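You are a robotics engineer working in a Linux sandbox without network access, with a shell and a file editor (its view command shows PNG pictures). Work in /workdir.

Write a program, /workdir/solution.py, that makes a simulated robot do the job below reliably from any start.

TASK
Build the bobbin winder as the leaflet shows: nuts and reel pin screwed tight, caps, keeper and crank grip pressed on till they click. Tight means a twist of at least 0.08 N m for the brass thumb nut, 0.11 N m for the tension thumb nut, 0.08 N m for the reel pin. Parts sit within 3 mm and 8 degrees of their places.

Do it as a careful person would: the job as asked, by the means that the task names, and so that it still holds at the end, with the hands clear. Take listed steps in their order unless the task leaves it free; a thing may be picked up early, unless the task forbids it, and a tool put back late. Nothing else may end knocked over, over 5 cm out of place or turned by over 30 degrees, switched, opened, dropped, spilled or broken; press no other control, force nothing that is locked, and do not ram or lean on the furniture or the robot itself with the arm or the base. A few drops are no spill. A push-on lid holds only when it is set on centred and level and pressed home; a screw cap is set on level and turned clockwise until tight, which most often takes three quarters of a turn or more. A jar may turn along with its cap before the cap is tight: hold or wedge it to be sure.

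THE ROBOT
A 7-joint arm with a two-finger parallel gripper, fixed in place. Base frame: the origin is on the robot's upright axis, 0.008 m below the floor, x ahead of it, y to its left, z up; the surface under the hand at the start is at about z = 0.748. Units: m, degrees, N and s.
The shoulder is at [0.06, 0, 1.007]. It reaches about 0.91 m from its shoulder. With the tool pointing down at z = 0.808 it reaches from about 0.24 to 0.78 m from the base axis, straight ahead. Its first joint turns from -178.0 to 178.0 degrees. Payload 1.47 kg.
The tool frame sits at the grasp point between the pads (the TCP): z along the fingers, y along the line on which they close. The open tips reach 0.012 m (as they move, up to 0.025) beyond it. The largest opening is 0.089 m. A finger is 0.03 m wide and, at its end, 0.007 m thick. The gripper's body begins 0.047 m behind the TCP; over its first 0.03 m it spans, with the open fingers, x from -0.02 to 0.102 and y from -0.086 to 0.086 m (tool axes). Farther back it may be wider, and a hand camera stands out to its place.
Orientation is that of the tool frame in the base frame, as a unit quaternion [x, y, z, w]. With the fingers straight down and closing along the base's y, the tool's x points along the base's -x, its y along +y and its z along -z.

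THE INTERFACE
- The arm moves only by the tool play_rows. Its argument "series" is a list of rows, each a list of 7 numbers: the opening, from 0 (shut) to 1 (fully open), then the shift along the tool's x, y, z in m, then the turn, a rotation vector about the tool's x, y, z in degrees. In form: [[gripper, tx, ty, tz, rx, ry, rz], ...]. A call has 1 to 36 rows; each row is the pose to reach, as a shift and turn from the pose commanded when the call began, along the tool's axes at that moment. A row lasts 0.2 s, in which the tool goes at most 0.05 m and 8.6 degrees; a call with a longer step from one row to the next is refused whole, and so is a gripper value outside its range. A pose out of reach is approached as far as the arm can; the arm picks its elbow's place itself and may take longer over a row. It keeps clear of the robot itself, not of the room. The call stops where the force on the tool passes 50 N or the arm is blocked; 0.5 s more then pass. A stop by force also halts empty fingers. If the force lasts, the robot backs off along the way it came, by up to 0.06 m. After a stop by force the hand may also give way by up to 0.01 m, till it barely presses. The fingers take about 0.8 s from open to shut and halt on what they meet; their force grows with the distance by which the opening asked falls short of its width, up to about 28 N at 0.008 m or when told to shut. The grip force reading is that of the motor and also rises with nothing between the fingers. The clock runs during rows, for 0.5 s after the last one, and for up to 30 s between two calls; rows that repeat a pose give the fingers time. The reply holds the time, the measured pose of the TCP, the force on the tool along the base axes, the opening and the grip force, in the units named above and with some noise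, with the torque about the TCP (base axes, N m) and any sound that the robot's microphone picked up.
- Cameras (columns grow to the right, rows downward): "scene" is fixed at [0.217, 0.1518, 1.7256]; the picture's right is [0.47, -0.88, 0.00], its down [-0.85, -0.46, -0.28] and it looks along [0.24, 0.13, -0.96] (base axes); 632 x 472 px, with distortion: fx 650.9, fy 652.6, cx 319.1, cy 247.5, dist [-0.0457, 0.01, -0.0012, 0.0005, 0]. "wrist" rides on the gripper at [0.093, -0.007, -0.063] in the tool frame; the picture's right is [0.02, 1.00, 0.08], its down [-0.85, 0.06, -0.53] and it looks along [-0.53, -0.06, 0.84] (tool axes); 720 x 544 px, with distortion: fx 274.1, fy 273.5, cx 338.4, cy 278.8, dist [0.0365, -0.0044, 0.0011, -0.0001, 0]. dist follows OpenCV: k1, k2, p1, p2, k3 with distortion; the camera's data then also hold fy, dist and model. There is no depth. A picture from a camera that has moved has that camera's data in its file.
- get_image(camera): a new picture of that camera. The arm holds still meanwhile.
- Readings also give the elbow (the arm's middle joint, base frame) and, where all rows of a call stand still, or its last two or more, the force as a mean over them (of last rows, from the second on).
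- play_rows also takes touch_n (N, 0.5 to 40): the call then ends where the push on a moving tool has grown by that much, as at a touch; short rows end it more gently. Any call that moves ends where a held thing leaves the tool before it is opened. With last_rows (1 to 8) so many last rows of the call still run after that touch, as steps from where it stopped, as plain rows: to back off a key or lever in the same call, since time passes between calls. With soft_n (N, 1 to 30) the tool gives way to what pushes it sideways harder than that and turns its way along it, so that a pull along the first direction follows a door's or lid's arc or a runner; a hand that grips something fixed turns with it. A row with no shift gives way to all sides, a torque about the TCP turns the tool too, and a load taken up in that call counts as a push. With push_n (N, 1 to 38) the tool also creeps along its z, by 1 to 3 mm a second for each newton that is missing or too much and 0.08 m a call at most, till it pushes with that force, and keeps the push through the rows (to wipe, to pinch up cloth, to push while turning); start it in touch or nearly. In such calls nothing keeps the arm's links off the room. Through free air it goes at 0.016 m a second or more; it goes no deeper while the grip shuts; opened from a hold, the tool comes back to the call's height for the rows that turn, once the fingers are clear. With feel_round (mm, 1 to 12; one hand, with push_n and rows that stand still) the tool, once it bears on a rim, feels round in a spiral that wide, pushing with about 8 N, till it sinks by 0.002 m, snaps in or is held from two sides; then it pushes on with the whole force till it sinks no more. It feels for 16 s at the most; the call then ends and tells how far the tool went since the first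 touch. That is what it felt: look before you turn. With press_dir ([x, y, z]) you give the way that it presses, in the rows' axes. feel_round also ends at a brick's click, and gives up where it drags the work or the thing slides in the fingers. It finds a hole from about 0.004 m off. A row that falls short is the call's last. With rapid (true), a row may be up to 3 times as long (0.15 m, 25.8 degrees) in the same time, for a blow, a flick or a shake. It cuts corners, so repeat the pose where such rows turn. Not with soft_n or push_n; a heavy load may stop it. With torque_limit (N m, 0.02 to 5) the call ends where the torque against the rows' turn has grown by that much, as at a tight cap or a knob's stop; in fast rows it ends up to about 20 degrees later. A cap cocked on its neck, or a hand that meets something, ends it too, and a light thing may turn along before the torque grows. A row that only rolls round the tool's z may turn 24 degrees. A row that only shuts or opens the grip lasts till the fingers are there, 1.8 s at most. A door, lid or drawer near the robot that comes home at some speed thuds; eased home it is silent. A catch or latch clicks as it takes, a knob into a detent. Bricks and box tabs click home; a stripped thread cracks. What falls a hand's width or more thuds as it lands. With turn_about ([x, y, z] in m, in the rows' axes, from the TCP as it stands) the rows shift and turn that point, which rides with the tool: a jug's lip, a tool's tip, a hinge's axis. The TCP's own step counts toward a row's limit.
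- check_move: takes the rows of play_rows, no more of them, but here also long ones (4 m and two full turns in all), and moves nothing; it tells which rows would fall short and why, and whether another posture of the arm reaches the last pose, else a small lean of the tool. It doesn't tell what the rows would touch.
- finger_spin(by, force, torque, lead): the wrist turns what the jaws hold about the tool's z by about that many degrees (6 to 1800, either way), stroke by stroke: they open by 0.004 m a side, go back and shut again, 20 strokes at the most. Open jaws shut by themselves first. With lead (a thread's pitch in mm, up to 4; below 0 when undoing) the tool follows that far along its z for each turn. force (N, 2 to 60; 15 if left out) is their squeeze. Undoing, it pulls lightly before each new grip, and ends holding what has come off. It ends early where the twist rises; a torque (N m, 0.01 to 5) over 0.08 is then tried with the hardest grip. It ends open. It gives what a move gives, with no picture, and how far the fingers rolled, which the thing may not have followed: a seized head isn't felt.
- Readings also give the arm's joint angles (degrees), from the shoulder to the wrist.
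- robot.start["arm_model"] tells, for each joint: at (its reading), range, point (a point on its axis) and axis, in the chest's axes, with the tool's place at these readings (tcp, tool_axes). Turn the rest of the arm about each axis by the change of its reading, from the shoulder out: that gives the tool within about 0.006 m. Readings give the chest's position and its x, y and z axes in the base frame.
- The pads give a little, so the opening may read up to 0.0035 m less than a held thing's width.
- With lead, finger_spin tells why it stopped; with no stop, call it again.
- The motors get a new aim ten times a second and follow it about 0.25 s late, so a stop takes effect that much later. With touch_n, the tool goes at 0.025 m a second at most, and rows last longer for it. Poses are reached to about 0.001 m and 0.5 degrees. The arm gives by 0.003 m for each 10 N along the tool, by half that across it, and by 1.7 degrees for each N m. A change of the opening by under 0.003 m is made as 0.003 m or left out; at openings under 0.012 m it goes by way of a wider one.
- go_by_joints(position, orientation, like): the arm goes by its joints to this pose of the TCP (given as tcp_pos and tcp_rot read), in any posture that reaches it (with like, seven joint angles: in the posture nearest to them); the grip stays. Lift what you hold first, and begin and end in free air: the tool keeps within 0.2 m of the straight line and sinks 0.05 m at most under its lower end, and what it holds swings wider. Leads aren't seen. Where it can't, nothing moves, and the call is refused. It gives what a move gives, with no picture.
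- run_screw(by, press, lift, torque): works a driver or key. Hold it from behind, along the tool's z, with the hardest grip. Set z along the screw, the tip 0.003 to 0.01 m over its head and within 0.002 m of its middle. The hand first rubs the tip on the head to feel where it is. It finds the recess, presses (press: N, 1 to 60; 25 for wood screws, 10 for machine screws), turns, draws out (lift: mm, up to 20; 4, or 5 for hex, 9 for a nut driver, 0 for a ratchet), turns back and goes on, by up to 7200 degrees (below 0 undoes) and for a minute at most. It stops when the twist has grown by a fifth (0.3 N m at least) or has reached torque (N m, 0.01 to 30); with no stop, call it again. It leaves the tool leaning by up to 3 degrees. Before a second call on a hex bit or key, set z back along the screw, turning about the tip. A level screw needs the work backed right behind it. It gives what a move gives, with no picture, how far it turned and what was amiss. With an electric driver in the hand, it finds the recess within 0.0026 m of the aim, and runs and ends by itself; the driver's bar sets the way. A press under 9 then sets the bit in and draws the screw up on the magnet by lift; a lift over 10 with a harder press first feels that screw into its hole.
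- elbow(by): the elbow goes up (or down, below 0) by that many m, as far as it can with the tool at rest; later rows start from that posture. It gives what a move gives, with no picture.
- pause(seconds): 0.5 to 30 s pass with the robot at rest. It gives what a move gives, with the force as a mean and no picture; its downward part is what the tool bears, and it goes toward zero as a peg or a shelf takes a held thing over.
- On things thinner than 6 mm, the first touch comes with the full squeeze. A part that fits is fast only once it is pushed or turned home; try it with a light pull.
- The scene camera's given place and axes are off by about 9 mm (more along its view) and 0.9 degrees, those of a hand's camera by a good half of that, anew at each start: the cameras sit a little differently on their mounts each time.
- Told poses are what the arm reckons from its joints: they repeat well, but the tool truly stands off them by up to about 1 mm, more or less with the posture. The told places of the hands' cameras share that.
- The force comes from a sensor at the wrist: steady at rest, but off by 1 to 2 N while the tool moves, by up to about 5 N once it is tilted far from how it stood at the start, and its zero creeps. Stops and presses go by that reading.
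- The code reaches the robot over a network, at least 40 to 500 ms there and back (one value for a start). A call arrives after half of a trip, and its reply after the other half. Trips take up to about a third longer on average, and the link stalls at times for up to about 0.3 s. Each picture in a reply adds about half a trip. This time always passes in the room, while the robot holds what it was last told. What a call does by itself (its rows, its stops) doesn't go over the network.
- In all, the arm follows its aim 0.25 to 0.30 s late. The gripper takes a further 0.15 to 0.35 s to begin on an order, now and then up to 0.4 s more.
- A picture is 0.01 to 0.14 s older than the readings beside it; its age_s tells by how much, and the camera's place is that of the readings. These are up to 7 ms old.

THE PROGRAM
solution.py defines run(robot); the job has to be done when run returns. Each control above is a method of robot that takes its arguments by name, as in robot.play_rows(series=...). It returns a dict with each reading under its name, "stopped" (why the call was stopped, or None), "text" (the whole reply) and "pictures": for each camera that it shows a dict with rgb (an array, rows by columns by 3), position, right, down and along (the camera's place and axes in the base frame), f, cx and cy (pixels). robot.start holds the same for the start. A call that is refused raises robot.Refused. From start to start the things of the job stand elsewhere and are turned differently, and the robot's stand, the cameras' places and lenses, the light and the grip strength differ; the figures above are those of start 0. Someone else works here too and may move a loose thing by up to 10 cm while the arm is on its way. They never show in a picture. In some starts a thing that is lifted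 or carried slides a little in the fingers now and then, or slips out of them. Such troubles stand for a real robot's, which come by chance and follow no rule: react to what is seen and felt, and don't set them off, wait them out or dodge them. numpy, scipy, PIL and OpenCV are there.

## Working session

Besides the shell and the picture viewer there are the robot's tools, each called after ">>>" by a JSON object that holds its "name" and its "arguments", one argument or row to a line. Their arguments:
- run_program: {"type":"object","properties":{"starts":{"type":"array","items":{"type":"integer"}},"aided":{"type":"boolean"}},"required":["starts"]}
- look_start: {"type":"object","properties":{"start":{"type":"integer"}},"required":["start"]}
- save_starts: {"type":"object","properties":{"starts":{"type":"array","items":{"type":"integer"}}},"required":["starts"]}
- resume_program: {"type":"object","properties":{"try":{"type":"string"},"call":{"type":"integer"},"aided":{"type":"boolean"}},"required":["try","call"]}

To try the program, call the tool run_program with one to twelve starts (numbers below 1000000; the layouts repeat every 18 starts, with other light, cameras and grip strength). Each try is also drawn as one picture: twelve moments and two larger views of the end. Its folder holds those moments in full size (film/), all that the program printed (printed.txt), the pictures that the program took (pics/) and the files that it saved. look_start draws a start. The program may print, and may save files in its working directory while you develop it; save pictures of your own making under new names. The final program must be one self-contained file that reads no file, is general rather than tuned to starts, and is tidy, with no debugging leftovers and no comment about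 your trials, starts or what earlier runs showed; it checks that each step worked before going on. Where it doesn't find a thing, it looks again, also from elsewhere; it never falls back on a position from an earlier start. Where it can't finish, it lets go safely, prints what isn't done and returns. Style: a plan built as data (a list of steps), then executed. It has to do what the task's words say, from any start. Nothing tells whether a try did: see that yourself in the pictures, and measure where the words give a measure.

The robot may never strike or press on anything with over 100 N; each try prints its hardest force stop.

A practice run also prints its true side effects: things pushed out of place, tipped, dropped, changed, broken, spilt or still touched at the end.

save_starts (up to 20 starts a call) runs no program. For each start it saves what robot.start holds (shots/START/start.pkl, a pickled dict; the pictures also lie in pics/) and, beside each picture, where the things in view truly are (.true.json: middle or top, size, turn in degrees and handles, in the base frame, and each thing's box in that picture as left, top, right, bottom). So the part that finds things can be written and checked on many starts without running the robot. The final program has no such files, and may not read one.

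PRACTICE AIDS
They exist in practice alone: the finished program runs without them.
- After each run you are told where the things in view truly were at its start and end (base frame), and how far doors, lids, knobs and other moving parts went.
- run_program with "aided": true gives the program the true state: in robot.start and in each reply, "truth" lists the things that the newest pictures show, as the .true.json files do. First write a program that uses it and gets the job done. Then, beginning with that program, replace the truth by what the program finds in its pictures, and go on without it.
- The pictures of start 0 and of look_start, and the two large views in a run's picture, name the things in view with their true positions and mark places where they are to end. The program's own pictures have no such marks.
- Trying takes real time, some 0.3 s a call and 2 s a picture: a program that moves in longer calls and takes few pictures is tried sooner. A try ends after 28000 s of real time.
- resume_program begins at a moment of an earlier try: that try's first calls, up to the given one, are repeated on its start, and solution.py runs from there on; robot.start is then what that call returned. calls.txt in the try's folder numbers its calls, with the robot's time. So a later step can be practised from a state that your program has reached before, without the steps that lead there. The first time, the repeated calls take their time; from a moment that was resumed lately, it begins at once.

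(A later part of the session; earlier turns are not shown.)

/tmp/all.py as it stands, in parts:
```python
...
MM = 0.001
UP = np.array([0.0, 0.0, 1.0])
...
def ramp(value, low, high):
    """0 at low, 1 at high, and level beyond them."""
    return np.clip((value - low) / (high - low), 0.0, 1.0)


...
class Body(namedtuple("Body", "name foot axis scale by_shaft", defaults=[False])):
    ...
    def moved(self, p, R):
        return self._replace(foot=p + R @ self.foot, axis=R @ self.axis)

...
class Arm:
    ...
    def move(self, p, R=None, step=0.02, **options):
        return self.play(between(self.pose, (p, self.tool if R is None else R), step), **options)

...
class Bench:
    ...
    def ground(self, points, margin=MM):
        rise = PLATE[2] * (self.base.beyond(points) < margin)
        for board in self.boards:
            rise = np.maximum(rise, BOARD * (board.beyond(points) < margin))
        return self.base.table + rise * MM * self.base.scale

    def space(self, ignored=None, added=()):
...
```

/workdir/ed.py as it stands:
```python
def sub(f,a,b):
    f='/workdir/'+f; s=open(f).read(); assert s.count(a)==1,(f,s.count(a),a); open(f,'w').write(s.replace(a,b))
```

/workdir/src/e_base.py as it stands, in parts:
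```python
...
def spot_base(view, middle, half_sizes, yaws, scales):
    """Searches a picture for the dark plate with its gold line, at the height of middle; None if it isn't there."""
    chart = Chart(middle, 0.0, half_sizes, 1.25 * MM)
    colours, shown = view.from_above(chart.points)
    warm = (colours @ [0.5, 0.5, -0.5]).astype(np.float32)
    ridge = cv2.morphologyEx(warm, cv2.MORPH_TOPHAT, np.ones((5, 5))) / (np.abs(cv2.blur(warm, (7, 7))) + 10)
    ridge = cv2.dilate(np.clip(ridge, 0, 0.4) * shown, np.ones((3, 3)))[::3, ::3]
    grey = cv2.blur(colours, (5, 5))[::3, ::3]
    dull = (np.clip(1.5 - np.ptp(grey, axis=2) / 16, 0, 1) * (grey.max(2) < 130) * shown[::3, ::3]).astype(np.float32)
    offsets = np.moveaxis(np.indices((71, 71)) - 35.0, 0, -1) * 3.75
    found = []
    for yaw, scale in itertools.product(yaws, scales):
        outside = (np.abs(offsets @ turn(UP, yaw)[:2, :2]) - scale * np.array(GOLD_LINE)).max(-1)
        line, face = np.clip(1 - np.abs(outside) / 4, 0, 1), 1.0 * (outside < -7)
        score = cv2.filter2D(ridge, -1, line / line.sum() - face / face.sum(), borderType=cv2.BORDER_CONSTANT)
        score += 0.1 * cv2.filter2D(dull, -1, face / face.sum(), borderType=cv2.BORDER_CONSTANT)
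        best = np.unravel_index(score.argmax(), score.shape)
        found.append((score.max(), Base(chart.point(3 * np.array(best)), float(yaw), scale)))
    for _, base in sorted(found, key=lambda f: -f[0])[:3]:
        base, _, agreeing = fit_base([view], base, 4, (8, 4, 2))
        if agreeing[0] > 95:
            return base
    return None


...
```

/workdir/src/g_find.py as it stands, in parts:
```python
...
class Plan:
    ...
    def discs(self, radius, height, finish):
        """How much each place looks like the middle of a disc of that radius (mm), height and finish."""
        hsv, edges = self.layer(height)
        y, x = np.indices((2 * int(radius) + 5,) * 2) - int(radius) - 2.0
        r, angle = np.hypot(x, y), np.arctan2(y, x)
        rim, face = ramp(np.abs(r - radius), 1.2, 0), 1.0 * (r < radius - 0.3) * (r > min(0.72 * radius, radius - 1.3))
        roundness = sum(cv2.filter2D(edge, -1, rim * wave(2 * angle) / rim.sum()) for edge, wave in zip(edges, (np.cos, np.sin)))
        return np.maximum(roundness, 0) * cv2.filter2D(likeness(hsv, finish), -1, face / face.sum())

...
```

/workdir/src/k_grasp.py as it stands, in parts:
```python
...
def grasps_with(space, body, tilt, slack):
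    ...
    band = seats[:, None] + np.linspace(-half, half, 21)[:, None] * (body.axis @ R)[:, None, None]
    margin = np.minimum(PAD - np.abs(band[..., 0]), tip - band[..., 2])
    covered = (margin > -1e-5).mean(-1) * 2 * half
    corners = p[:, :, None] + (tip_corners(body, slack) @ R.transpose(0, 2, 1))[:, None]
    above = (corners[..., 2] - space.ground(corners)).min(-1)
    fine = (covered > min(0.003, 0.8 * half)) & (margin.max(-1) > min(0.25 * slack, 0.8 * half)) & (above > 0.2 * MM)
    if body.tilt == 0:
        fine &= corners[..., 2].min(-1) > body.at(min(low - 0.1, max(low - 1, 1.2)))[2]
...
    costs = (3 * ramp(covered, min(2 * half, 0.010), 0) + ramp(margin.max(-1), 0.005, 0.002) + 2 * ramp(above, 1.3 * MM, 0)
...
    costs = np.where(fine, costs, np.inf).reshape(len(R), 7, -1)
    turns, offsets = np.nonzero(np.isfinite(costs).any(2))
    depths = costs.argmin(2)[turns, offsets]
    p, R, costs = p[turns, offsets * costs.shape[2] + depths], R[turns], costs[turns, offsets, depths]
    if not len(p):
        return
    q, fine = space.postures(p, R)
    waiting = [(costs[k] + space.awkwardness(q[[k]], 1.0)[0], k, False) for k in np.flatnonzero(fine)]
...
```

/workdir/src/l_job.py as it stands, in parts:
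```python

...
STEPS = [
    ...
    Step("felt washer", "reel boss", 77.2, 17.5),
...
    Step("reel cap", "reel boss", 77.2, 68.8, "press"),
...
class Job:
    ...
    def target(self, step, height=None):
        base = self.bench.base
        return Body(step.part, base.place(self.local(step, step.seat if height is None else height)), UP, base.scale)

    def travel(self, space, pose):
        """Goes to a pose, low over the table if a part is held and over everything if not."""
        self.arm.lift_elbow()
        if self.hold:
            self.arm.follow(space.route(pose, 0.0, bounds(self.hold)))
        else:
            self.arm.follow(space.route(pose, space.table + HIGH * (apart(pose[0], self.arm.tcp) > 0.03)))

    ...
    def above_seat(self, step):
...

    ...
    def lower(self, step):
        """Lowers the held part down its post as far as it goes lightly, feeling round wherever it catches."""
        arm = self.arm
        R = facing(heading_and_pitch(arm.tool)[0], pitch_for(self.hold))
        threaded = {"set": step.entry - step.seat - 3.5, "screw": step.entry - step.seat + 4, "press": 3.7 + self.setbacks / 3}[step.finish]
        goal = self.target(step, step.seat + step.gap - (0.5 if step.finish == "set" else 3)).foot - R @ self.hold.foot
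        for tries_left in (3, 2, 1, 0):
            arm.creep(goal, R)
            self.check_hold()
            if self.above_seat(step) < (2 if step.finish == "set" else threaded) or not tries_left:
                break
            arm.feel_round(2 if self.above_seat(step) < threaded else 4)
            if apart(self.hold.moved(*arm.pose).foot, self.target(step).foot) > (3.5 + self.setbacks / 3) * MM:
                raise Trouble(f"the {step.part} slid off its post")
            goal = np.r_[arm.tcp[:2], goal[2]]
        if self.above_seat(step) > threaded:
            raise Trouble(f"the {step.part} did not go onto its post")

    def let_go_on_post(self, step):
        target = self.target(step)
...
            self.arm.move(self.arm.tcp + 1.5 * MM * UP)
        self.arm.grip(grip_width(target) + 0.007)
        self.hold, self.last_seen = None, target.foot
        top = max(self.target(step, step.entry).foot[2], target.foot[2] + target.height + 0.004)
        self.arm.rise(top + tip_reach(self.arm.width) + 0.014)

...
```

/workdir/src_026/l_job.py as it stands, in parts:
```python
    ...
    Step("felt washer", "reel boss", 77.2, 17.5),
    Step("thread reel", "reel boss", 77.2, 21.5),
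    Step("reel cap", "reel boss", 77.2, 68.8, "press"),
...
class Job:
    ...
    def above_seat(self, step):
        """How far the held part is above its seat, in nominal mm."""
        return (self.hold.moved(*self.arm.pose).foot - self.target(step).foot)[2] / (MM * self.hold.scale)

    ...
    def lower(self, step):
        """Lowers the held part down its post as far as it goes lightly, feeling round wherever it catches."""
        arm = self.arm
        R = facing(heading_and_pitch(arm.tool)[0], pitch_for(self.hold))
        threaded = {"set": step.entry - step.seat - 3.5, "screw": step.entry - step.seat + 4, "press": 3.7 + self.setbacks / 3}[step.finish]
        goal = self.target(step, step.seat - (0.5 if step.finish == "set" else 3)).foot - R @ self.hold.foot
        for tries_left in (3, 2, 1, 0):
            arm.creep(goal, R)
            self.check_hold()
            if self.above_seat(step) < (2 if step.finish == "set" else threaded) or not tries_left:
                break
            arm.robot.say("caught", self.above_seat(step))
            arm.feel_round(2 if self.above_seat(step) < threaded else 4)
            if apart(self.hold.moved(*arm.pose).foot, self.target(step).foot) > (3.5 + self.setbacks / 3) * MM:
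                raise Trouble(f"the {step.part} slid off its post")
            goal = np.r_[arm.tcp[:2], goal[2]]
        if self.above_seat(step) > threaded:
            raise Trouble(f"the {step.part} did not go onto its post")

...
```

```bash
cd /workdir && cat src/e_base.py; sed -n 50,90p src/f_table.py; cat src/g_find.py
```

```text
# The winder's base, in mm at the kit's nominal size: x along the plate, z up from the plate's top.
PLATE = np.array([110.0, 42.0, 14.3])
GOLD_LINE = (106.0, 37.55)
# Which of the points on the gold line lie at the plate's ends.
SHORT_SIDES = slice(100, None)
POSTS = {"wheel post": (-70.15, 0.1, 0), "idler post": (-19.15, 0.1, 0), "spindle post": (8.65, 0.1, 0),
         "tension post": (48.0, -17.9, 0), "reel boss": (86.05, 16.05, 0)}
CRANK_THROW = 23.1
BARE_PLATE = [(48, 22, 0), (88, -22, 0)]


class Base(namedtuple("Base", "top yaw scale")):
    """The middle of the plate's top, its heading, and the size of this kit against the nominal one."""

    def place(self, local):
        return self.top + self.scale * MM * np.asarray(local, float) @ turn(UP, self.yaw).T

    @property
    def table(self):
        return self.top[2] - PLATE[2] * MM * self.scale

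    def beyond(self, points):
        """How far points lie outside the plate, as seen from above."""
        return (np.abs((points - self.top) @ turn(UP, self.yaw)) - PLATE * MM * self.scale)[..., :2].max(-1)

    def gold_line(self):
        a, b = GOLD_LINE
        long = [(x, side * b, 0, 1, 0, 0) for side in (-1, 1) for x in np.linspace(5 - a, a - 5, 50)]
        short = [(side * a, y, 0, 0, 1, 0) for side in (-1, 1) for y in np.linspace(5 - b, b - 5, 24)]
        line = np.array(long + short, float)
        return self.place(line[:, :3]), line[:, 3:] @ turn(UP, self.yaw).T


def trace_gold_line(view, base, reach):
    """Which points of the plate's gold line are found within reach pixels, where, and the directions across it."""
    points, tangents = base.gold_line()
    pixels, normals = view.across(points, tangents)
    offsets = np.arange(-reach - 3, reach + 3.01, 0.5)
    colours = view.sample(pixels[:, None] + normals[:, None] * offsets[:, None])
    warm = colours @ [0.5, 0.5, -0.5]
    sides = np.maximum(np.roll(warm, 6, 1), np.roll(warm, -6, 1))
    ridge = -4 * ndimage.gaussian_filter1d(warm, 2, axis=1, order=2) * (warm > sides)
    shift, strength = peaks_along(ridge[:, 6:-6], offsets[6:-6])
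    shown = view.sees(points, 5)
    return ndimage.binary_opening(shown & (strength > 2.5), np.ones(3)), pixels + normals * shift[:, None], normals, shown


def fit_base(views, base, free, reaches=(10, 4, 2), mount=None, traces=None):
    """Fits the free ones of x, y, yaw, z, scale and the mount's error to the gold line.

    Gives the base, the mount's error, and for each view how many points of the line agree."""
    state = np.r_[base.top[:2], base.yaw, base.top[2], base.scale, np.zeros(6) if mount is None else mount]
    steps = np.array([MM, MM, 0.5, MM, 0.01, MM, MM, MM, 0.005, 0.005, 0.005])[:free]

    def misses(change, traces):
        x = state + np.r_[change * steps, np.zeros(11 - free)]
        points = Base(x[[0, 1, 3]], x[2], x[4]).gold_line()[0]
        for view in views if free > 5 else ():
            view.correct(x[5:])
        return [((view.project(points) - at) * normals).sum(1)[found]
                for view, (found, at, normals, _) in zip(views, traces)]

    agreeing, inertia = np.zeros(len(views)), 0.02 if free > 3 else 0.5
    for reach in reaches:
        traces = traces or [trace_gold_line(view, base, reach) for view in views]
        change = least_squares(lambda c: np.concatenate(misses(c, traces) + [inertia * c]), np.zeros(free),
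                               loss="cauchy", f_scale=reach / 6, max_nfev=15).x
        agreeing = np.array([(np.abs(miss) < 1.0).sum() for miss in misses(change, traces)])
        state[:free] += change * steps
        base, traces = Base(state[[0, 1, 3]], state[2], state[4]), None
    return base, state[5:], agreeing


def spot_base(view, middle, half_sizes, yaws, scales):
    """Searches a picture for the dark plate with its gold line, at the height of middle; None if it isn't there."""
    chart = Chart(middle, 0.0, half_sizes, 1.25 * MM)
    colours, shown = view.from_above(chart.points)
    warm = (colours @ [0.5, 0.5, -0.5]).astype(np.float32)
    ridge = cv2.morphologyEx(warm, cv2.MORPH_TOPHAT, np.ones((5, 5))) / (cv2.blur(warm, (7, 7)) + 10)
    ridge = cv2.dilate(np.clip(ridge, 0, 0.4) * shown, np.ones((3, 3)))[::3, ::3]
    grey = cv2.blur(colours, (5, 5))[::3, ::3]
    dull = (np.clip(1.5 - np.ptp(grey, axis=2) / 16, 0, 1) * (grey.max(2) < 130) * shown[::3, ::3]).astype(np.float32)
    offsets = np.moveaxis(np.indices((71, 71)) - 35.0, 0, -1) * 3.75
    found = []
    for yaw, scale in itertools.product(yaws, scales):
        outside = (np.abs(offsets @ turn(UP, yaw)[:2, :2]) - scale * np.array(GOLD_LINE)).max(-1)
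        line, face = np.clip(1 - np.abs(outside) / 4, 0, 1), 1.0 * (outside < -7)
        score = cv2.filter2D(ridge, -1, line / line.sum() - face / face.sum(), borderType=cv2.BORDER_CONSTANT)
        score += 0.1 * cv2.filter2D(dull, -1, face / face.sum(), borderType=cv2.BORDER_CONSTANT)
        best = np.unravel_index(score.argmax(), score.shape)
        found.append((score.max(), Base(chart.point(3 * np.array(best)), float(yaw), scale)))
    for _, base in sorted(found, key=lambda f: -f[0])[:3]:
        base, _, agreeing = fit_base([view], base, 4, (8, 4, 2))
        if agreeing[0] > 95:
            return base
    return None


def calibrate(views, base):
    """Finds the base and the camera mount's error from views of the base taken with the hand turned many ways."""
    sightings = [(view, spot_base(view, base.top, (0.17, 0.17), base.yaw + np.array([-2.5, 0, 2.5]),
                                  np.arange(0.82, 1.2, 0.04))) for view in views]
    sightings = [(view, seen) for view, seen in sightings if seen]
    if len(sightings) < 3:
        return base, np.zeros(6), np.zeros(len(views))
    traces = [trace_gold_line(view, seen, 3) for view, seen in sightings]
    base, mount, _ = fit_base([view for view, _ in sightings], base, 11, (30, 4), traces=traces)
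    for view in views:
        view.correct(mount)
    return fit_base(views, base, 11, (6, 2), mount)


def find_leaflet(views, base):
    """The leaflet's lower edge: a long straight step from table to paper that all views put at the same place."""
    origin = np.r_[base.top[:2], base.table]
    steps = paper_edges(views, origin, 0.42)
    aheads, along = np.arange(0.05, 0.34, 2 * MM), np.arange(-0.25, 0.25, 5 * MM)
    headings = bearing(origin) + np.arange(-80, 80, 0.5)
    scores = np.array([np.sqrt(steps(heading, aheads, along)).mean(1) for heading in headings])
    i, j = np.unravel_index(ndimage.gaussian_filter(scores, 1).argmax(), scores.shape)
    along = np.arange(-0.34, 0.34, MM)
    step = steps(headings[i], aheads[j], along)
    first, last = along[list(best_run(step > 0.3 * np.percentile(step, 75)))]
    if not 0.3 < last - first < 0.5:
        return None
    return Stand(origin + aheads[j] * level(headings[i]) + (first + last) / 2 * level(headings[i] + 90),
                 headings[i], (last - first) / 2)


def find_neighbours(views, leaflet):
    """Other leaflets that stand in line with this one."""
    stands = []
    for side in (-1, 1):
        outward = side * level(leaflet.heading + 90)
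        middle = leaflet.foot + (leaflet.half_width + 0.24) * outward
        aheads, along = np.arange(-0.03, 0.03, 2 * MM), np.arange(-0.19, 0.19, MM)
        steps = paper_edges(views, middle, 0.2)(leaflet.heading, aheads, side * along)
        j = np.sqrt(steps).mean(1).argmax()
        first, last = along[list(best_run(steps[j] > 25))]
        if last - first > 0.08:
            stands.append(Stand(middle + aheads[j] * level(leaflet.heading) + (first + 0.25) * outward, leaflet.heading, 0.25))
    return stands


def paper_colour(views, leaflet):
    margin = (leaflet.foot + 4 * MM * (UP + np.tan(Stand.LEAN) * level(leaflet.heading))
              + np.outer(np.linspace(-0.9, 0.9, 60) * leaflet.half_width, level(leaflet.heading + 90)))
    return np.median(np.vstack([colours[shown & (colours.max(1) < 250)]
                                for colours, shown in (view.from_above(margin) for view in views)]), 0)


# Bounds on hue (degrees), saturation, and brightness against the paper's: nothing fits outside the outer two of four.
ANY = (-999, -998, 998, 999)
FINISHES = {
    "white": (ANY, (-1, 0, 0.16, 0.32), (0.35, 0.65, 8, 9)),
    "steel": (ANY, (-1, 0, 0.14, 0.30), (0.25, 0.42, 8, 9)),
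    "grey": (ANY, (-1, 0, 0.20, 0.45), ANY),
    "black": (ANY, (-1, 0, 0.24, 0.42), (-1, 0, 0.45, 0.70)),
    "bore": (ANY, ANY, (-1, 0, 0.35, 0.75)),
    "brass": ((29, 37, 48, 56), (0.45, 0.62, 8, 9), ANY),
    "orange": ((0, 6, 16, 22), (0.40, 0.55, 8, 9), ANY),
    "red": ((-18, -10, 8, 16), (0.40, 0.55, 8, 9), ANY),
    "green": ((125, 142, 165, 180), (0.10, 0.25, 8, 9), ANY),
    "blue": ((195, 205, 225, 238), (0.30, 0.50, 8, 9), ANY),
    "purple": ((240, 255, 290, 310), (0.05, 0.18, 8, 9), ANY),
    "timber": ((8, 18, 45, 55), (0.15, 0.28, 8, 9), ANY),
    "wood": ((14, 21, 35, 42), (0.26, 0.37, 0.64, 0.76), (0.18, 0.32, 8, 9)),
    "solid wood": ((14, 21, 35, 42), (0.20, 0.32, 0.64, 0.76), (0.15, 0.28, 8, 9)),
}
# The outline by which a part is spotted, as (radius, height, finish): when upright, and when it lies on its side.
OUTLINES = {
    "spacer collar": ((7, 7.9, "white"), (6, 4, "white")),
    "spindle pulley": ((8.9, 11.8, "brass"), (7.5, 6, "brass")),
    "idler wheel": ((18, 8, "orange"), (18, 5, "orange")),
    "hand wheel": ((29.4, 10, "green"), (29.4, 5, "green")),
    "idler cap": ((6.8, 11, "red"), (6.5, 6, "red")),
    "brass thumb nut": ((8.9, 10.7, "brass"), (7, 5.4, "brass")),
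    "crank grip": ((6.8, 24, "wood"), (7, 12.8, "wood")),
    "bobbin": ((10.2, 11.7, "steel"), (7, 5.8, "purple")),
    "bobbin keeper": ((6.3, 12, "white"), (6.5, 6.5, "white")),
    "tension disc": ((12, 1.5, "steel"), (12, 1.5, "steel")),
    "tension spring": ((6.3, 11.8, "steel"), (6, 5.9, "steel")),
    "tension thumb nut": ((10.95, 11, "black"), (8, 5.5, "black")),
    "reel pin": ((7.9, 16.4, "steel"), (3, 46.4, "steel")),
    "felt washer": ((13.9, 3.9, "red"), (13.9, 2, "red")),
    "thread reel": ((16, 46.8, "white"), (15, 23.4, "purple")),
    "reel cap": ((9.8, 11, "blue"), (8, 6, "blue")),
    "pin holder": ((9.3, 7.5, "wood"), (8, 4, "wood")),
}
# The lengths of the parts that look like rods when they lie.
RODS = {"crank grip": 25.7, "reel pin": 60, "thread reel": 46.8}
SMOOTH_CAPS = ("idler cap", "bobbin keeper", "reel cap")
CAPS = SMOOTH_CAPS + ("crank grip",)
EITHER_WAY_UP = ("spacer collar", "brass thumb nut", "bobbin", "tension disc", "tension spring", "tension thumb nut",
                 "felt washer", "thread reel")
BOARD = 5.5
COILS = 4.85
HOLDERS = {"tension disc": (13.0,), "felt washer": (13.0,), "reel pin": ()}
Sighting = namedtuple("Sighting", "score body")


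def in_hsv(colours):
    hsv = cv2.cvtColor(np.reshape(colours, (-1, 1, 3)).astype(np.float32), cv2.COLOR_RGB2HSV).reshape(np.shape(colours))
    hsv[..., 0] = (hsv[..., 0] + 40) % 360 - 40
    return hsv


def likeness(hsv, finish):
    match = np.ones(hsv.shape[:-1], np.float32)
    for channel, bounds in enumerate(FINISHES[finish]):
        if bounds is not ANY:
            match *= np.interp(hsv[..., channel], bounds, (0, 1, 1, 0))
    return match


def best_views(views, point, count=4):
    fineness = np.array([view.fineness(point[None])[0] for view in views])
    return [views[k] for k in np.argsort(-fineness)[:count] if fineness[k] > 0.35 * fineness.max()]


def edge_agreement(view, points, tangents, shifts):
    """How well the picture's edges run along these, in their weakest quarters above all."""
    pixels, normals = view.across(points, tangents)
    x, y = normals.T
    xx, xy, yy = np.moveaxis(view.slopes(points + shifts[:, None]), -1, 0)
    along = ((x * x - y * y) * (xx - yy) + 4 * x * y * xy) / (xx + yy + 0.12)
    spread = np.linalg.svd(pixels - pixels.mean(0), full_matrices=False)[0]
    quarter = np.round(bearing(spread.T) / 90) % 4
    return np.exp(np.mean([np.log(np.maximum(along[:, quarter == k].mean(1), 0.03)) for k in set(quarter)], 0))


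def coil_agreement(view, spring, shifts):
    """How plainly the shading of a spring that is seen from its side comes and goes with its coils."""
    along, angles = np.linspace(0, 1, 24)[:, None], np.arange(-45, 46, 15)
    spokes = np.array([level(angle) for angle in angles]) @ spring.seen_from(view.eye)[0].T
    points = spring.foot + spring.radius * spokes + spring.height * along[..., None] * spring.axis
    shade = np.log(view.sample(view.project(points + shifts[:, None, None])).sum(-1) + 30)
    shade -= ndimage.gaussian_filter1d(shade, 2.5, axis=1)
    wave = np.exp(2j * np.pi * (COILS * along - angles / 360))
    return ramp(np.abs((shade * wave).mean((1, 2))) / (shade.std((1, 2)) + 0.02), 0.08, 0.45)


def colour_agreement(view, body, shifts):
    points, faces = body.faces(view.eye)
    finishes = np.array(body.shape.finishes)[faces]
    if body.name == "reel pin" and body.tilt > 45:
        finishes = np.where(finishes == "chrome", "steel", "chrome")
    told = view.sees(points) & (finishes != "chrome")
    if not told.any():
        return np.zeros(len(shifts))
    hsv = in_hsv(view.sample(view.project(points[told] + shifts[:, None])) / view.white)
    hsv[:, ~np.isin(finishes[told], ("black", "bore")), 2] /= view.shade
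    matches = [likeness(hsv[:, finishes[told] == finish], finish) for finish in set(finishes[told])]
    match = np.average([m.mean(1) for m in matches], 0, [np.sqrt(m.shape[1]) for m in matches])
    if body.name in SMOOTH_CAPS and body.axis @ unit(view.eye - body.middle) > 0.5:
        axes = body.seen_from(view.eye)[0]
        crown = body.foot + body.height * body.axis + 2 * MM * np.array([level(a) for a in range(0, 360, 45)]) @ axes.T
        rough = view.slopes(crown + shifts[:, None]) @ [1, 0, 1]
        match *= (0.4 / (rough + 0.4)).mean(1)
    return match


def agreement(views, body, shifts=np.zeros((1, 3))):
    """For each shift of a body, how well its edges and its colours agree with the pictures, from 0 to 1."""
    edge, colour, total = np.zeros(len(shifts)), np.zeros(len(shifts)), 1e-6
    for view in views:
        points, tangents = body.edges(view.eye)
        seen = view.sees(points)
        if seen.sum() >= 8:
            weight = seen.mean() ** 2
            if body.name == "tension spring" and 60 < body.tilt < 120:
                edge += weight * coil_agreement(view, body, shifts)
            else:
                edge += weight * edge_agreement(view, points[seen], tangents[seen], shifts)
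            colour += weight * colour_agreement(view, body, shifts)
            total += weight
    return edge * colour / total ** 2


class Plan:
    """A region as seen from straight above, blended from all views, in focus at any chosen height."""

    def __init__(self, views, middle, heading, half_sizes, allowed, ground):
        self.views, self.allowed, self.ground, self.layers = views, allowed, ground, {}
        self.coarse = Chart(middle, heading, half_sizes, 8 * MM)
        self.size = tuple(8 * n for n in self.coarse.shape[::-1])

    def point(self, index):
        return self.coarse.point((np.asarray(index) - 3.5) / 8)

    def gap_under(self, body):
        """How far a body would float over the ground or be sunk in it, if the edges of boards and plate lie in its favour."""
        points = body.hull()
        return np.clip(0, *((points[:, 2] - self.ground(points, margin)).min() for margin in (4 * MM, -5 * MM)))

    def relief(self, body):
        """From 0 to 1, how clearly the views differ on the ground that a body would hide in some of them."""
        views, points = best_views(self.views, body.middle), body.middle + lattice(*[np.arange(-24, 25, 1.5)] * 2, [0])
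        points[:, 2] = self.ground(points)
        seen = sum(view.sees(points) for view in views) == len(views)
        hidden = sum(body.hides(view.eye, points) for view in views)
        never, at_times = seen & (hidden == 0), seen & (hidden > 0) & (hidden < len(views))
        if not (np.any(never) and np.any(at_times)):
            return 0.3
        shades = np.log(np.array([view.from_above(points)[0] for view in views]) + 10)
        spread = np.linalg.norm(np.ptp(shades - shades[:, never].mean(1, keepdims=True), axis=0), axis=-1)
        return ramp(np.median(spread[at_times]) - 1.5 * np.median(spread[never]), 0.0, 0.2)

    def blend(self, height):
        points, colours, total = self.coarse.points + height * MM * UP, 0.0, 1e-9
        for view in self.views:
            weight = cv2.erode(view.fineness(points).astype(np.float32), np.ones((3, 3))) ** 4
            weight, pixels = (cv2.resize(m, self.size) for m in (weight, view.project(points).astype(np.float32)))
            colours = colours + weight[..., None] * cv2.remap(view.rgb, pixels, None, cv2.INTER_LINEAR)
            total = total + weight[..., None]
        return colours / total

    def layer(self, height):
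        """Colours, and the strength and direction of edges, at that height (mm)."""
        height = 2 * round(height / 2)
        if height not in self.layers:
            colours = self.blend(height)
            xx, xy, yy = np.moveaxis(slopes_of(colours), -1, 0)
            edges = np.stack([xx - yy, 2 * xy]) / (xx + yy + 0.06)
            self.layers[height] = in_hsv(colours / self.views[0].white).astype(np.float16), edges.astype(np.float16)
        return [stored.astype(np.float32) for stored in self.layers[height]]

    def discs(self, radius, height, finish):
        """How much each place looks like the middle of a disc of that radius (mm), height and finish."""
        hsv, edges = self.layer(height)
        y, x = np.indices((2 * int(radius) + 5,) * 2) - int(radius) - 2.0
        r, angle = np.hypot(x, y), np.arctan2(y, x)
        rim, face = ramp(np.abs(r - radius), 1.2, 0), 1.0 * (r < radius - 0.3) * (r > 0.72 * radius)
        roundness = sum(cv2.filter2D(edge, -1, rim * wave(2 * angle) / rim.sum()) for edge, wave in zip(edges, (np.cos, np.sin)))
        return np.maximum(roundness, 0) * cv2.filter2D(likeness(hsv, finish), -1, face / face.sum())

    def blots(self, radius, height, finish):
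        """How much each place looks like the middle of a blot of about that radius (mm), at that height and of that finish."""
        match = likeness(self.layer(height)[0], finish)
        return cv2.GaussianBlur(match, (0, 0), 0.5 * radius) - 1.2 * cv2.GaussianBlur(match, (0, 0), 1.2 * radius)

    def rods(self, length, radius, height, finish):
        """How much each place looks like the middle of a lying rod of that size (mm), height and finish."""
        hsv, edges = self.layer(height)
        y, x = np.indices((int(length) // 2 * 2 + 11,) * 2) - int(length) // 2 - 5.0
        best = 0.0
        for angle in np.radians(np.arange(0, 180, 260 / length)):
            across, along = x * np.cos(angle) + y * np.sin(angle), y * np.cos(angle) - x * np.sin(angle)
            aligned = edges[0] * float(np.cos(2 * angle)) + edges[1] * float(np.sin(2 * angle))
            sides = [ramp(np.abs(sign * across - radius), 1.4, 0) * (np.abs(along) < 0.4 * length) for sign in (-1, 1)]
            ends = [-ramp(np.abs(sign * along - length / 2), 2.2, 0) * (np.abs(across) < 0.6 * radius) for sign in (-1, 1)]
            found = [np.maximum(cv2.filter2D(aligned, -1, line / np.abs(line).sum()), 0.02) for line in sides + ends]
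            best = np.maximum(best, found[0] * found[1] * np.sqrt(found[2] * found[3]))
        return np.cbrt(best) * cv2.blur(likeness(hsv, finish), (int(1.5 * radius),) * 2)

    @cached_property
    def mat(self):
        """A mask of the blue mat, on which the parts of another job lie."""
        blue = (likeness(self.layer(2)[0], "blue") > 0.3).astype(np.uint8)
        outlines = cv2.findContours(blue, cv2.RETR_EXTERNAL, cv2.CHAIN_APPROX_SIMPLE)[0]
        patches = [np.int32(cv2.boxPoints(cv2.minAreaRect(outline))) for outline in outlines if cv2.contourArea(outline) > 1500]
        return cv2.drawContours(0 * blue, patches, -1, 1, cv2.FILLED)

    def peaks(self, pattern, radius, heights, finish):
        """The places that look most like a pattern (discs, blots or rods) at any of the heights, the best first."""
        best = np.max([pattern(radius, height, finish) for height in heights], 0) * (1 - 0.7 * self.mat)
        spots = np.argwhere((best == cv2.dilate(best, np.ones((11, 11)))) & (best > 0.015))
        places = self.point(spots[np.argsort(-best[tuple(spots.T)])])
        return places[self.allowed(places)]


class Board(namedtuple("Board", "middle heading half_sizes")):
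    def beyond(self, points):
        """How far points lie outside the board, as seen from above."""
        return (np.abs((points - self.middle) @ turn(UP, self.heading))[..., :2] - self.half_sizes).max(-1)


def find_boards(plan):
    """The two boards, told by their grain, which runs across the table's, and then by their edges."""
    colours = plan.blend(BOARD)
    xx, _, yy = np.moveaxis(cv2.blur(slopes_of(cv2.GaussianBlur(colours, (0, 0), 1.2)), (7, 7)), -1, 0)
    grain = ((xx - yy) / (xx + yy + 1e-4) + 1) * likeness(in_hsv(colours / plan.views[0].white), "timber")
    image = np.dstack([np.sqrt(colours + 10), 0.6 * grain])
    fill, boards = cv2.blur(grain, (125, 290), borderType=cv2.BORDER_CONSTANT), []
    for _ in range(2):
        middle, fits = np.array(np.unravel_index(fill.argmax(), fill.shape)), []
        fill[:, max(middle[1] - 200, 0):middle[1] + 200] = -9
        offsets = np.moveaxis(np.mgrid[-190:191, -95:96], 0, -1)
        for yaw in np.arange(-12, 12.1, 0.5):
            index = (middle + offsets @ turn(UP, yaw)[:2, :2].T)[..., ::-1].astype(np.float32)
            patch = cv2.remap(image, index, None, cv2.INTER_LINEAR)
            sides, score = [], 0.0
            for profile, sizes in ((np.median(patch[:, 45:-45], 1), (260, 325)), (np.median(patch[65:-65], 0), (112, 145))):
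                step = np.sqrt(np.linalg.norm(ndimage.gaussian_filter1d(profile, 1.2, axis=0, order=1), axis=1))
                onset = np.clip(15 * ndimage.gaussian_filter1d(profile[:, 3], 8, order=1), -0.4, 0.4)
                pairs = np.tril(np.triu((step * onset)[:, None] - step * onset, sizes[0]), sizes[1])
                sides.append(np.array(np.unravel_index(pairs.argmax(), pairs.shape)) - len(step) // 2)
                score += pairs.max() / sizes[0]
            centre = plan.point(middle + turn(UP, yaw)[:2, :2] @ np.mean(sides, 1))
            fits.append((score, Board(centre, bearing(plan.coarse.axes[:, 0]) + yaw, np.ptp(sides, axis=1) * MM / 2)))
        boards.append(max(fits, key=lambda fit: fit[0])[1])
    return boards


def lattice(*stations):
    return np.array(list(itertools.product(*stations)), float) * MM


def slide(views, body, shifts):
    """The best of these shifts of a body."""
    rates = agreement(views, body, shifts)
    return Sighting(rates.max(), body.posed(body.middle + shifts[rates.argmax()]))


def settle(views, body, turning=0.0):
    """Fits a roughly placed body to the pictures and rates it."""
    views = best_views(views, body.middle)
    across = np.linalg.svd(body.axis[None])[2][1:]
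    body = fit_body(views, body, np.eye(3) * MM, turning * across if turning else ())
    return Sighting(agreement(views, body)[0], body)


def signs_of_hole(views, cap):
    """Above 0 if the pictures show a dark hole in a cap's foot, below 0 if they show none, and 0 if they don't show it."""
    total, weights = 0.0, 0.1
    for view in views:
        axes, eye = cap.seen_from(view.eye)
        weight = (ramp(unit(eye)[2], -0.2, -0.7) * view.fineness(cap.foot[None])[0]) ** 2
        spots = cap.foot + lattice(np.linspace(-1.5, 1.5, 5), np.linspace(-1, 1, 5), [0]) @ axes.T
        left, middle, right = (view.from_above(spots + side * MM * axes[:, 1])[0].sum(1) + 10 for side in (-4, 0, 4))
        total, weights = total + weight * (0.65 - (middle / np.minimum(left, right)).min()), weights + weight
    return total / weights


def signs_of_seam(views, grip):
    """How much the crank grip's wood changes its shade where its hole ends inside."""
    changes = [0.0]
    for view in best_views(views, grip.middle):
        arc = np.array([level(angle) for angle in range(-50, 51, 10)]) @ grip.seen_from(view.eye)[0].T * grip.radius
        below, above = (np.log(view.from_above(grip.at(height) + arc)[0] + 10) for height in (14.3, 17.7))
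        changes.append(np.linalg.norm(above - below, axis=1).mean())
    return np.mean(changes)


def hole_end_first(views, cap):
    """Turns a cap round unless its foot is the end with the hole."""
    lying_grip = cap.name == "crank grip" and 45 < cap.tilt < 135
    return max(cap, cap.flipped(), key=lambda way: signs_of_hole(views, way) + (lying_grip and signs_of_seam(views, way)))


def spot_upright(plan, name, scale, count):
    radius, height, finish = OUTLINES[name][0]
    supports = scale * np.array((0, BOARD) + HOLDERS.get(name, ()))
    tries = []
    for place in plan.peaks(plan.discs, scale * radius, scale * height + np.r_[supports, scale * PLATE[2]], finish)[:count]:
        ground = (plan.ground(place) - place[2]) / MM
        shifts = lattice(np.arange(-4.5, 4.6, 1.5), np.arange(-4.5, 4.6, 1.5), [ground] if ground > 2 * BOARD else supports)
        tries.append(slide(best_views(plan.views, place), Body(name, place, UP, scale), shifts))
    return [settle(plan.views, body) for score, body in tries if score > 0.1]


def spot_fallen(plan, name, scale, places, tilts):
    """Looks at these places for a part that lies or leans."""
    height = OUTLINES[name][1][1]
    corners, sightings = SHAPES[name].corners - [0, height], []
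    for place in places:
        views, tries = best_views(plan.views, place, 3), []
        grounds = (plan.ground(place + lattice((-8, 8), (-8, 8), [0])) - place[2]) / MM
        shifts = lattice(np.arange(-9, 9.1, 1.5), np.arange(-3, 3.1, 1.5), np.unique(np.linspace(min(grounds), max(grounds), 3)))
        for tilt, yaw in itertools.product(np.radians(tilts), range(0, 360, 5 if name == "reel pin" else 20)):
            if yaw == 0 or np.sin(tilt) > 0.05:
                axis = np.cos(tilt) * UP + np.sin(tilt) * level(yaw)
                rest = (corners @ [np.sin(tilt), -np.cos(tilt)]).max()
                body = Body(name, place + scale * MM * (rest * UP - height * axis), axis, scale)
                tries.append(slide(views, body, shifts @ turn(UP, yaw).T))
        tries.sort(key=lambda sighting: -sighting.score)
        sightings += [settle(plan.views, body, 0.1 * (body.tilt < 179)) for _, body in tries[:4]]
    return [Sighting(score * (0.4 + 0.6 * ramp(abs(plan.gap_under(body)), 3.5 * MM, 2 * MM)), body) for score, body in sightings]


def share_out(sightings, wanted, least=0.15):
    """Gives each wanted name a place of its own, so that the sum of the scores is the highest."""
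    places = []
    for sighting in sorted(sightings, key=lambda s: -s.score * np.sqrt(s.body.radius)):
        body = sighting.body
        place = next((p for p in places if apart(p[0].body.middle, body.middle) < 0.8 * (p[0].body.radius + body.radius)), None)
        if place:
            place.append(sighting)
        elif sighting.score > least:
            places.append([sighting])
    table = [[max((s for s in place if s.body.name == name), key=lambda s: s.score, default=Sighting(0.0, None))
              for place in places] for name in wanted]
    scores = np.array([[s.score for s in row] for row in table]).reshape(len(wanted), len(places))
    return [table[i][j] for i, j in zip(*linear_sum_assignment(scores ** 2, maximize=True)) if scores[i, j] > least]
```

```bash
cd /workdir && cp -r src src_026 && grep -c "robot.say" src/l_job.py && python3 - <<'E'
import re
from ed import sub
s=open('src/l_job.py').read()
s=re.sub(r'^ *(self\.)?arm\.robot\.say\(.*\)\n','',s,flags=re.M)
open('src/l_job.py','w').write(s)
J='src/l_job.py'
sub(J,'''# A part goes on a post: its foot passes the entry height and ends at the seat (nominal mm over the plate).
Step = namedtuple("Step", "part post entry seat finish twist", defaults=("set", 0.0))''','''# A part goes on a post: its foot passes the entry height and ends at the seat (nominal mm over the plate). It is just set
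# there, pressed till it clicks, or screwed to a twist (N m). Over something soft it is let go a small gap (mm) higher.
Step = namedtuple("Step", "part post entry seat finish twist gap", defaults=("set", 0.0, 0.0))''')
sub(J,'Step("thread reel", "reel boss", 77.2, 21.5),','Step("thread reel", "reel boss", 77.2, 21.5, gap=2.3),')
sub(J,'''step.seat - (0.5 if step.finish == "set" else 3)).foot''','''step.seat + step.gap - (0.5 if step.finish == "set" else 3)).foot''')
sub(J,'''        """How far the held part is above its seat, in nominal mm."""
        return (self.hold.moved(*self.arm.pose).foot - self.target(step).foot)[2] / (MM * self.hold.scale)''','''        """How far the held part is above the height to which it is to be lowered, in nominal mm."""
        return (self.hold.moved(*self.arm.pose).foot - self.target(step).foot)[2] / (MM * self.hold.scale) - step.gap''')
sub(J,'''        if self.hold:
            self.arm.move(self.arm.tcp + 1.5 * MM * UP)''','''        if self.hold and not step.gap:
            self.arm.move(self.arm.tcp + 1.5 * MM * UP)''')
sub('src/k_grasp.py','''    costs = (3 * ramp(covered, min(2 * half, 0.010), 0) + ramp(margin.max(-1), 0.005, 0.002) + 2 * ramp(above, 1.3 * MM, 0)
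             + (np.abs(seats[:, 0]) + np.abs(tip - half - seats[:, 2]) / 2) / 0.015 + costs[:, None])''','''    by_an_edge = sum((corners[..., 2] < space.ground(corners, gap)).any(-1) for gap in (2.5 * MM, 5 * MM))
    costs = (3 * ramp(covered, min(2 * half, 0.010), 0) + ramp(margin.max(-1), 0.005, 0.002) + 2 * ramp(above, 1.3 * MM, 0)
             + 0.7 * by_an_edge + (np.abs(seats[:, 0]) + np.abs(tip - half - seats[:, 2]) / 2) / 0.015 + costs[:, None])''')
sub('src/e_base.py','(cv2.blur(warm, (7, 7)) + 10)','(np.abs(cv2.blur(warm, (7, 7))) + 10)')
sub('src/g_find.py','(r > 0.72 * radius)','(r > min(0.72 * radius, radius - 1.3))')
E
grep -c "robot.say" src/l_job.py
cat src/*.py > /tmp/all.py; python3 - <<'E'
import ast,re,collections
s=open('/tmp/all.py').read(); t=ast.parse(s)
words=collections.Counter(re.findall(r'[A-Za-z_]\w*',re.sub(r'""".*?"""|#.*?\n','',s,flags=re.S)))
names=set()
for n in ast.walk(t):
    if isinstance(n,(ast.FunctionDef,ast.ClassDef)): names.add(n.name)
    if isinstance(n,ast.Name) and isinstance(n.ctx,ast.Store): names.add(n.id)
    if isinstance(n,ast.Attribute) and isinstance(n.ctx,ast.Store): names.add(n.attr)
    if isinstance(n,ast.alias): names.add(n.asname or n.name)
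print('once',[n for n in names if words[n]<2])
for f in ast.walk(t):
    if isinstance(f,ast.FunctionDef):
        st={n.id for n in ast.walk(f) if isinstance(n,ast.Name) and isinstance(n.ctx,ast.Store)}|{a.arg for a in f.args.args}
        ld={n.id for n in ast.walk(f) if isinstance(n,ast.Name) and isinstance(n.ctx,ast.Load)}
        if st-ld-{'_','self'}: print(f.name,st-ld-{'_','self'})
print('nodoc',[f.name for f in ast.walk(t) if isinstance(f,(ast.FunctionDef,ast.ClassDef)) and not ast.get_docstring(f) and f.end_lineno-f.lineno>3])
L=[len(l) for l in s.split('\n')]; print(max(L),sum(l>120 for l in L),sum(l>130 for l in L))
E
```

```text
13
0
once ['run', 'on_level']
nodoc ['paper_colour', 'likeness', 'colour_agreement', 'spot_upright', 'grasps_with', 'run', '__init__', '__init__', 'rays', 'sample', 'sees', '__init__', '__init__', 'gold_line', 'misses', 'hides', 'steps', 'blend', '__init__', 'note', 'call', '__init__', '__init__', 'shortened', 'ground', 'space', 'find_base', 'find_base_again', '__init__', 'prepare', 'locate', 'set_down', 'note_crank', 'let_go_on_post', 'attempt', 'do']
140 74 8
```

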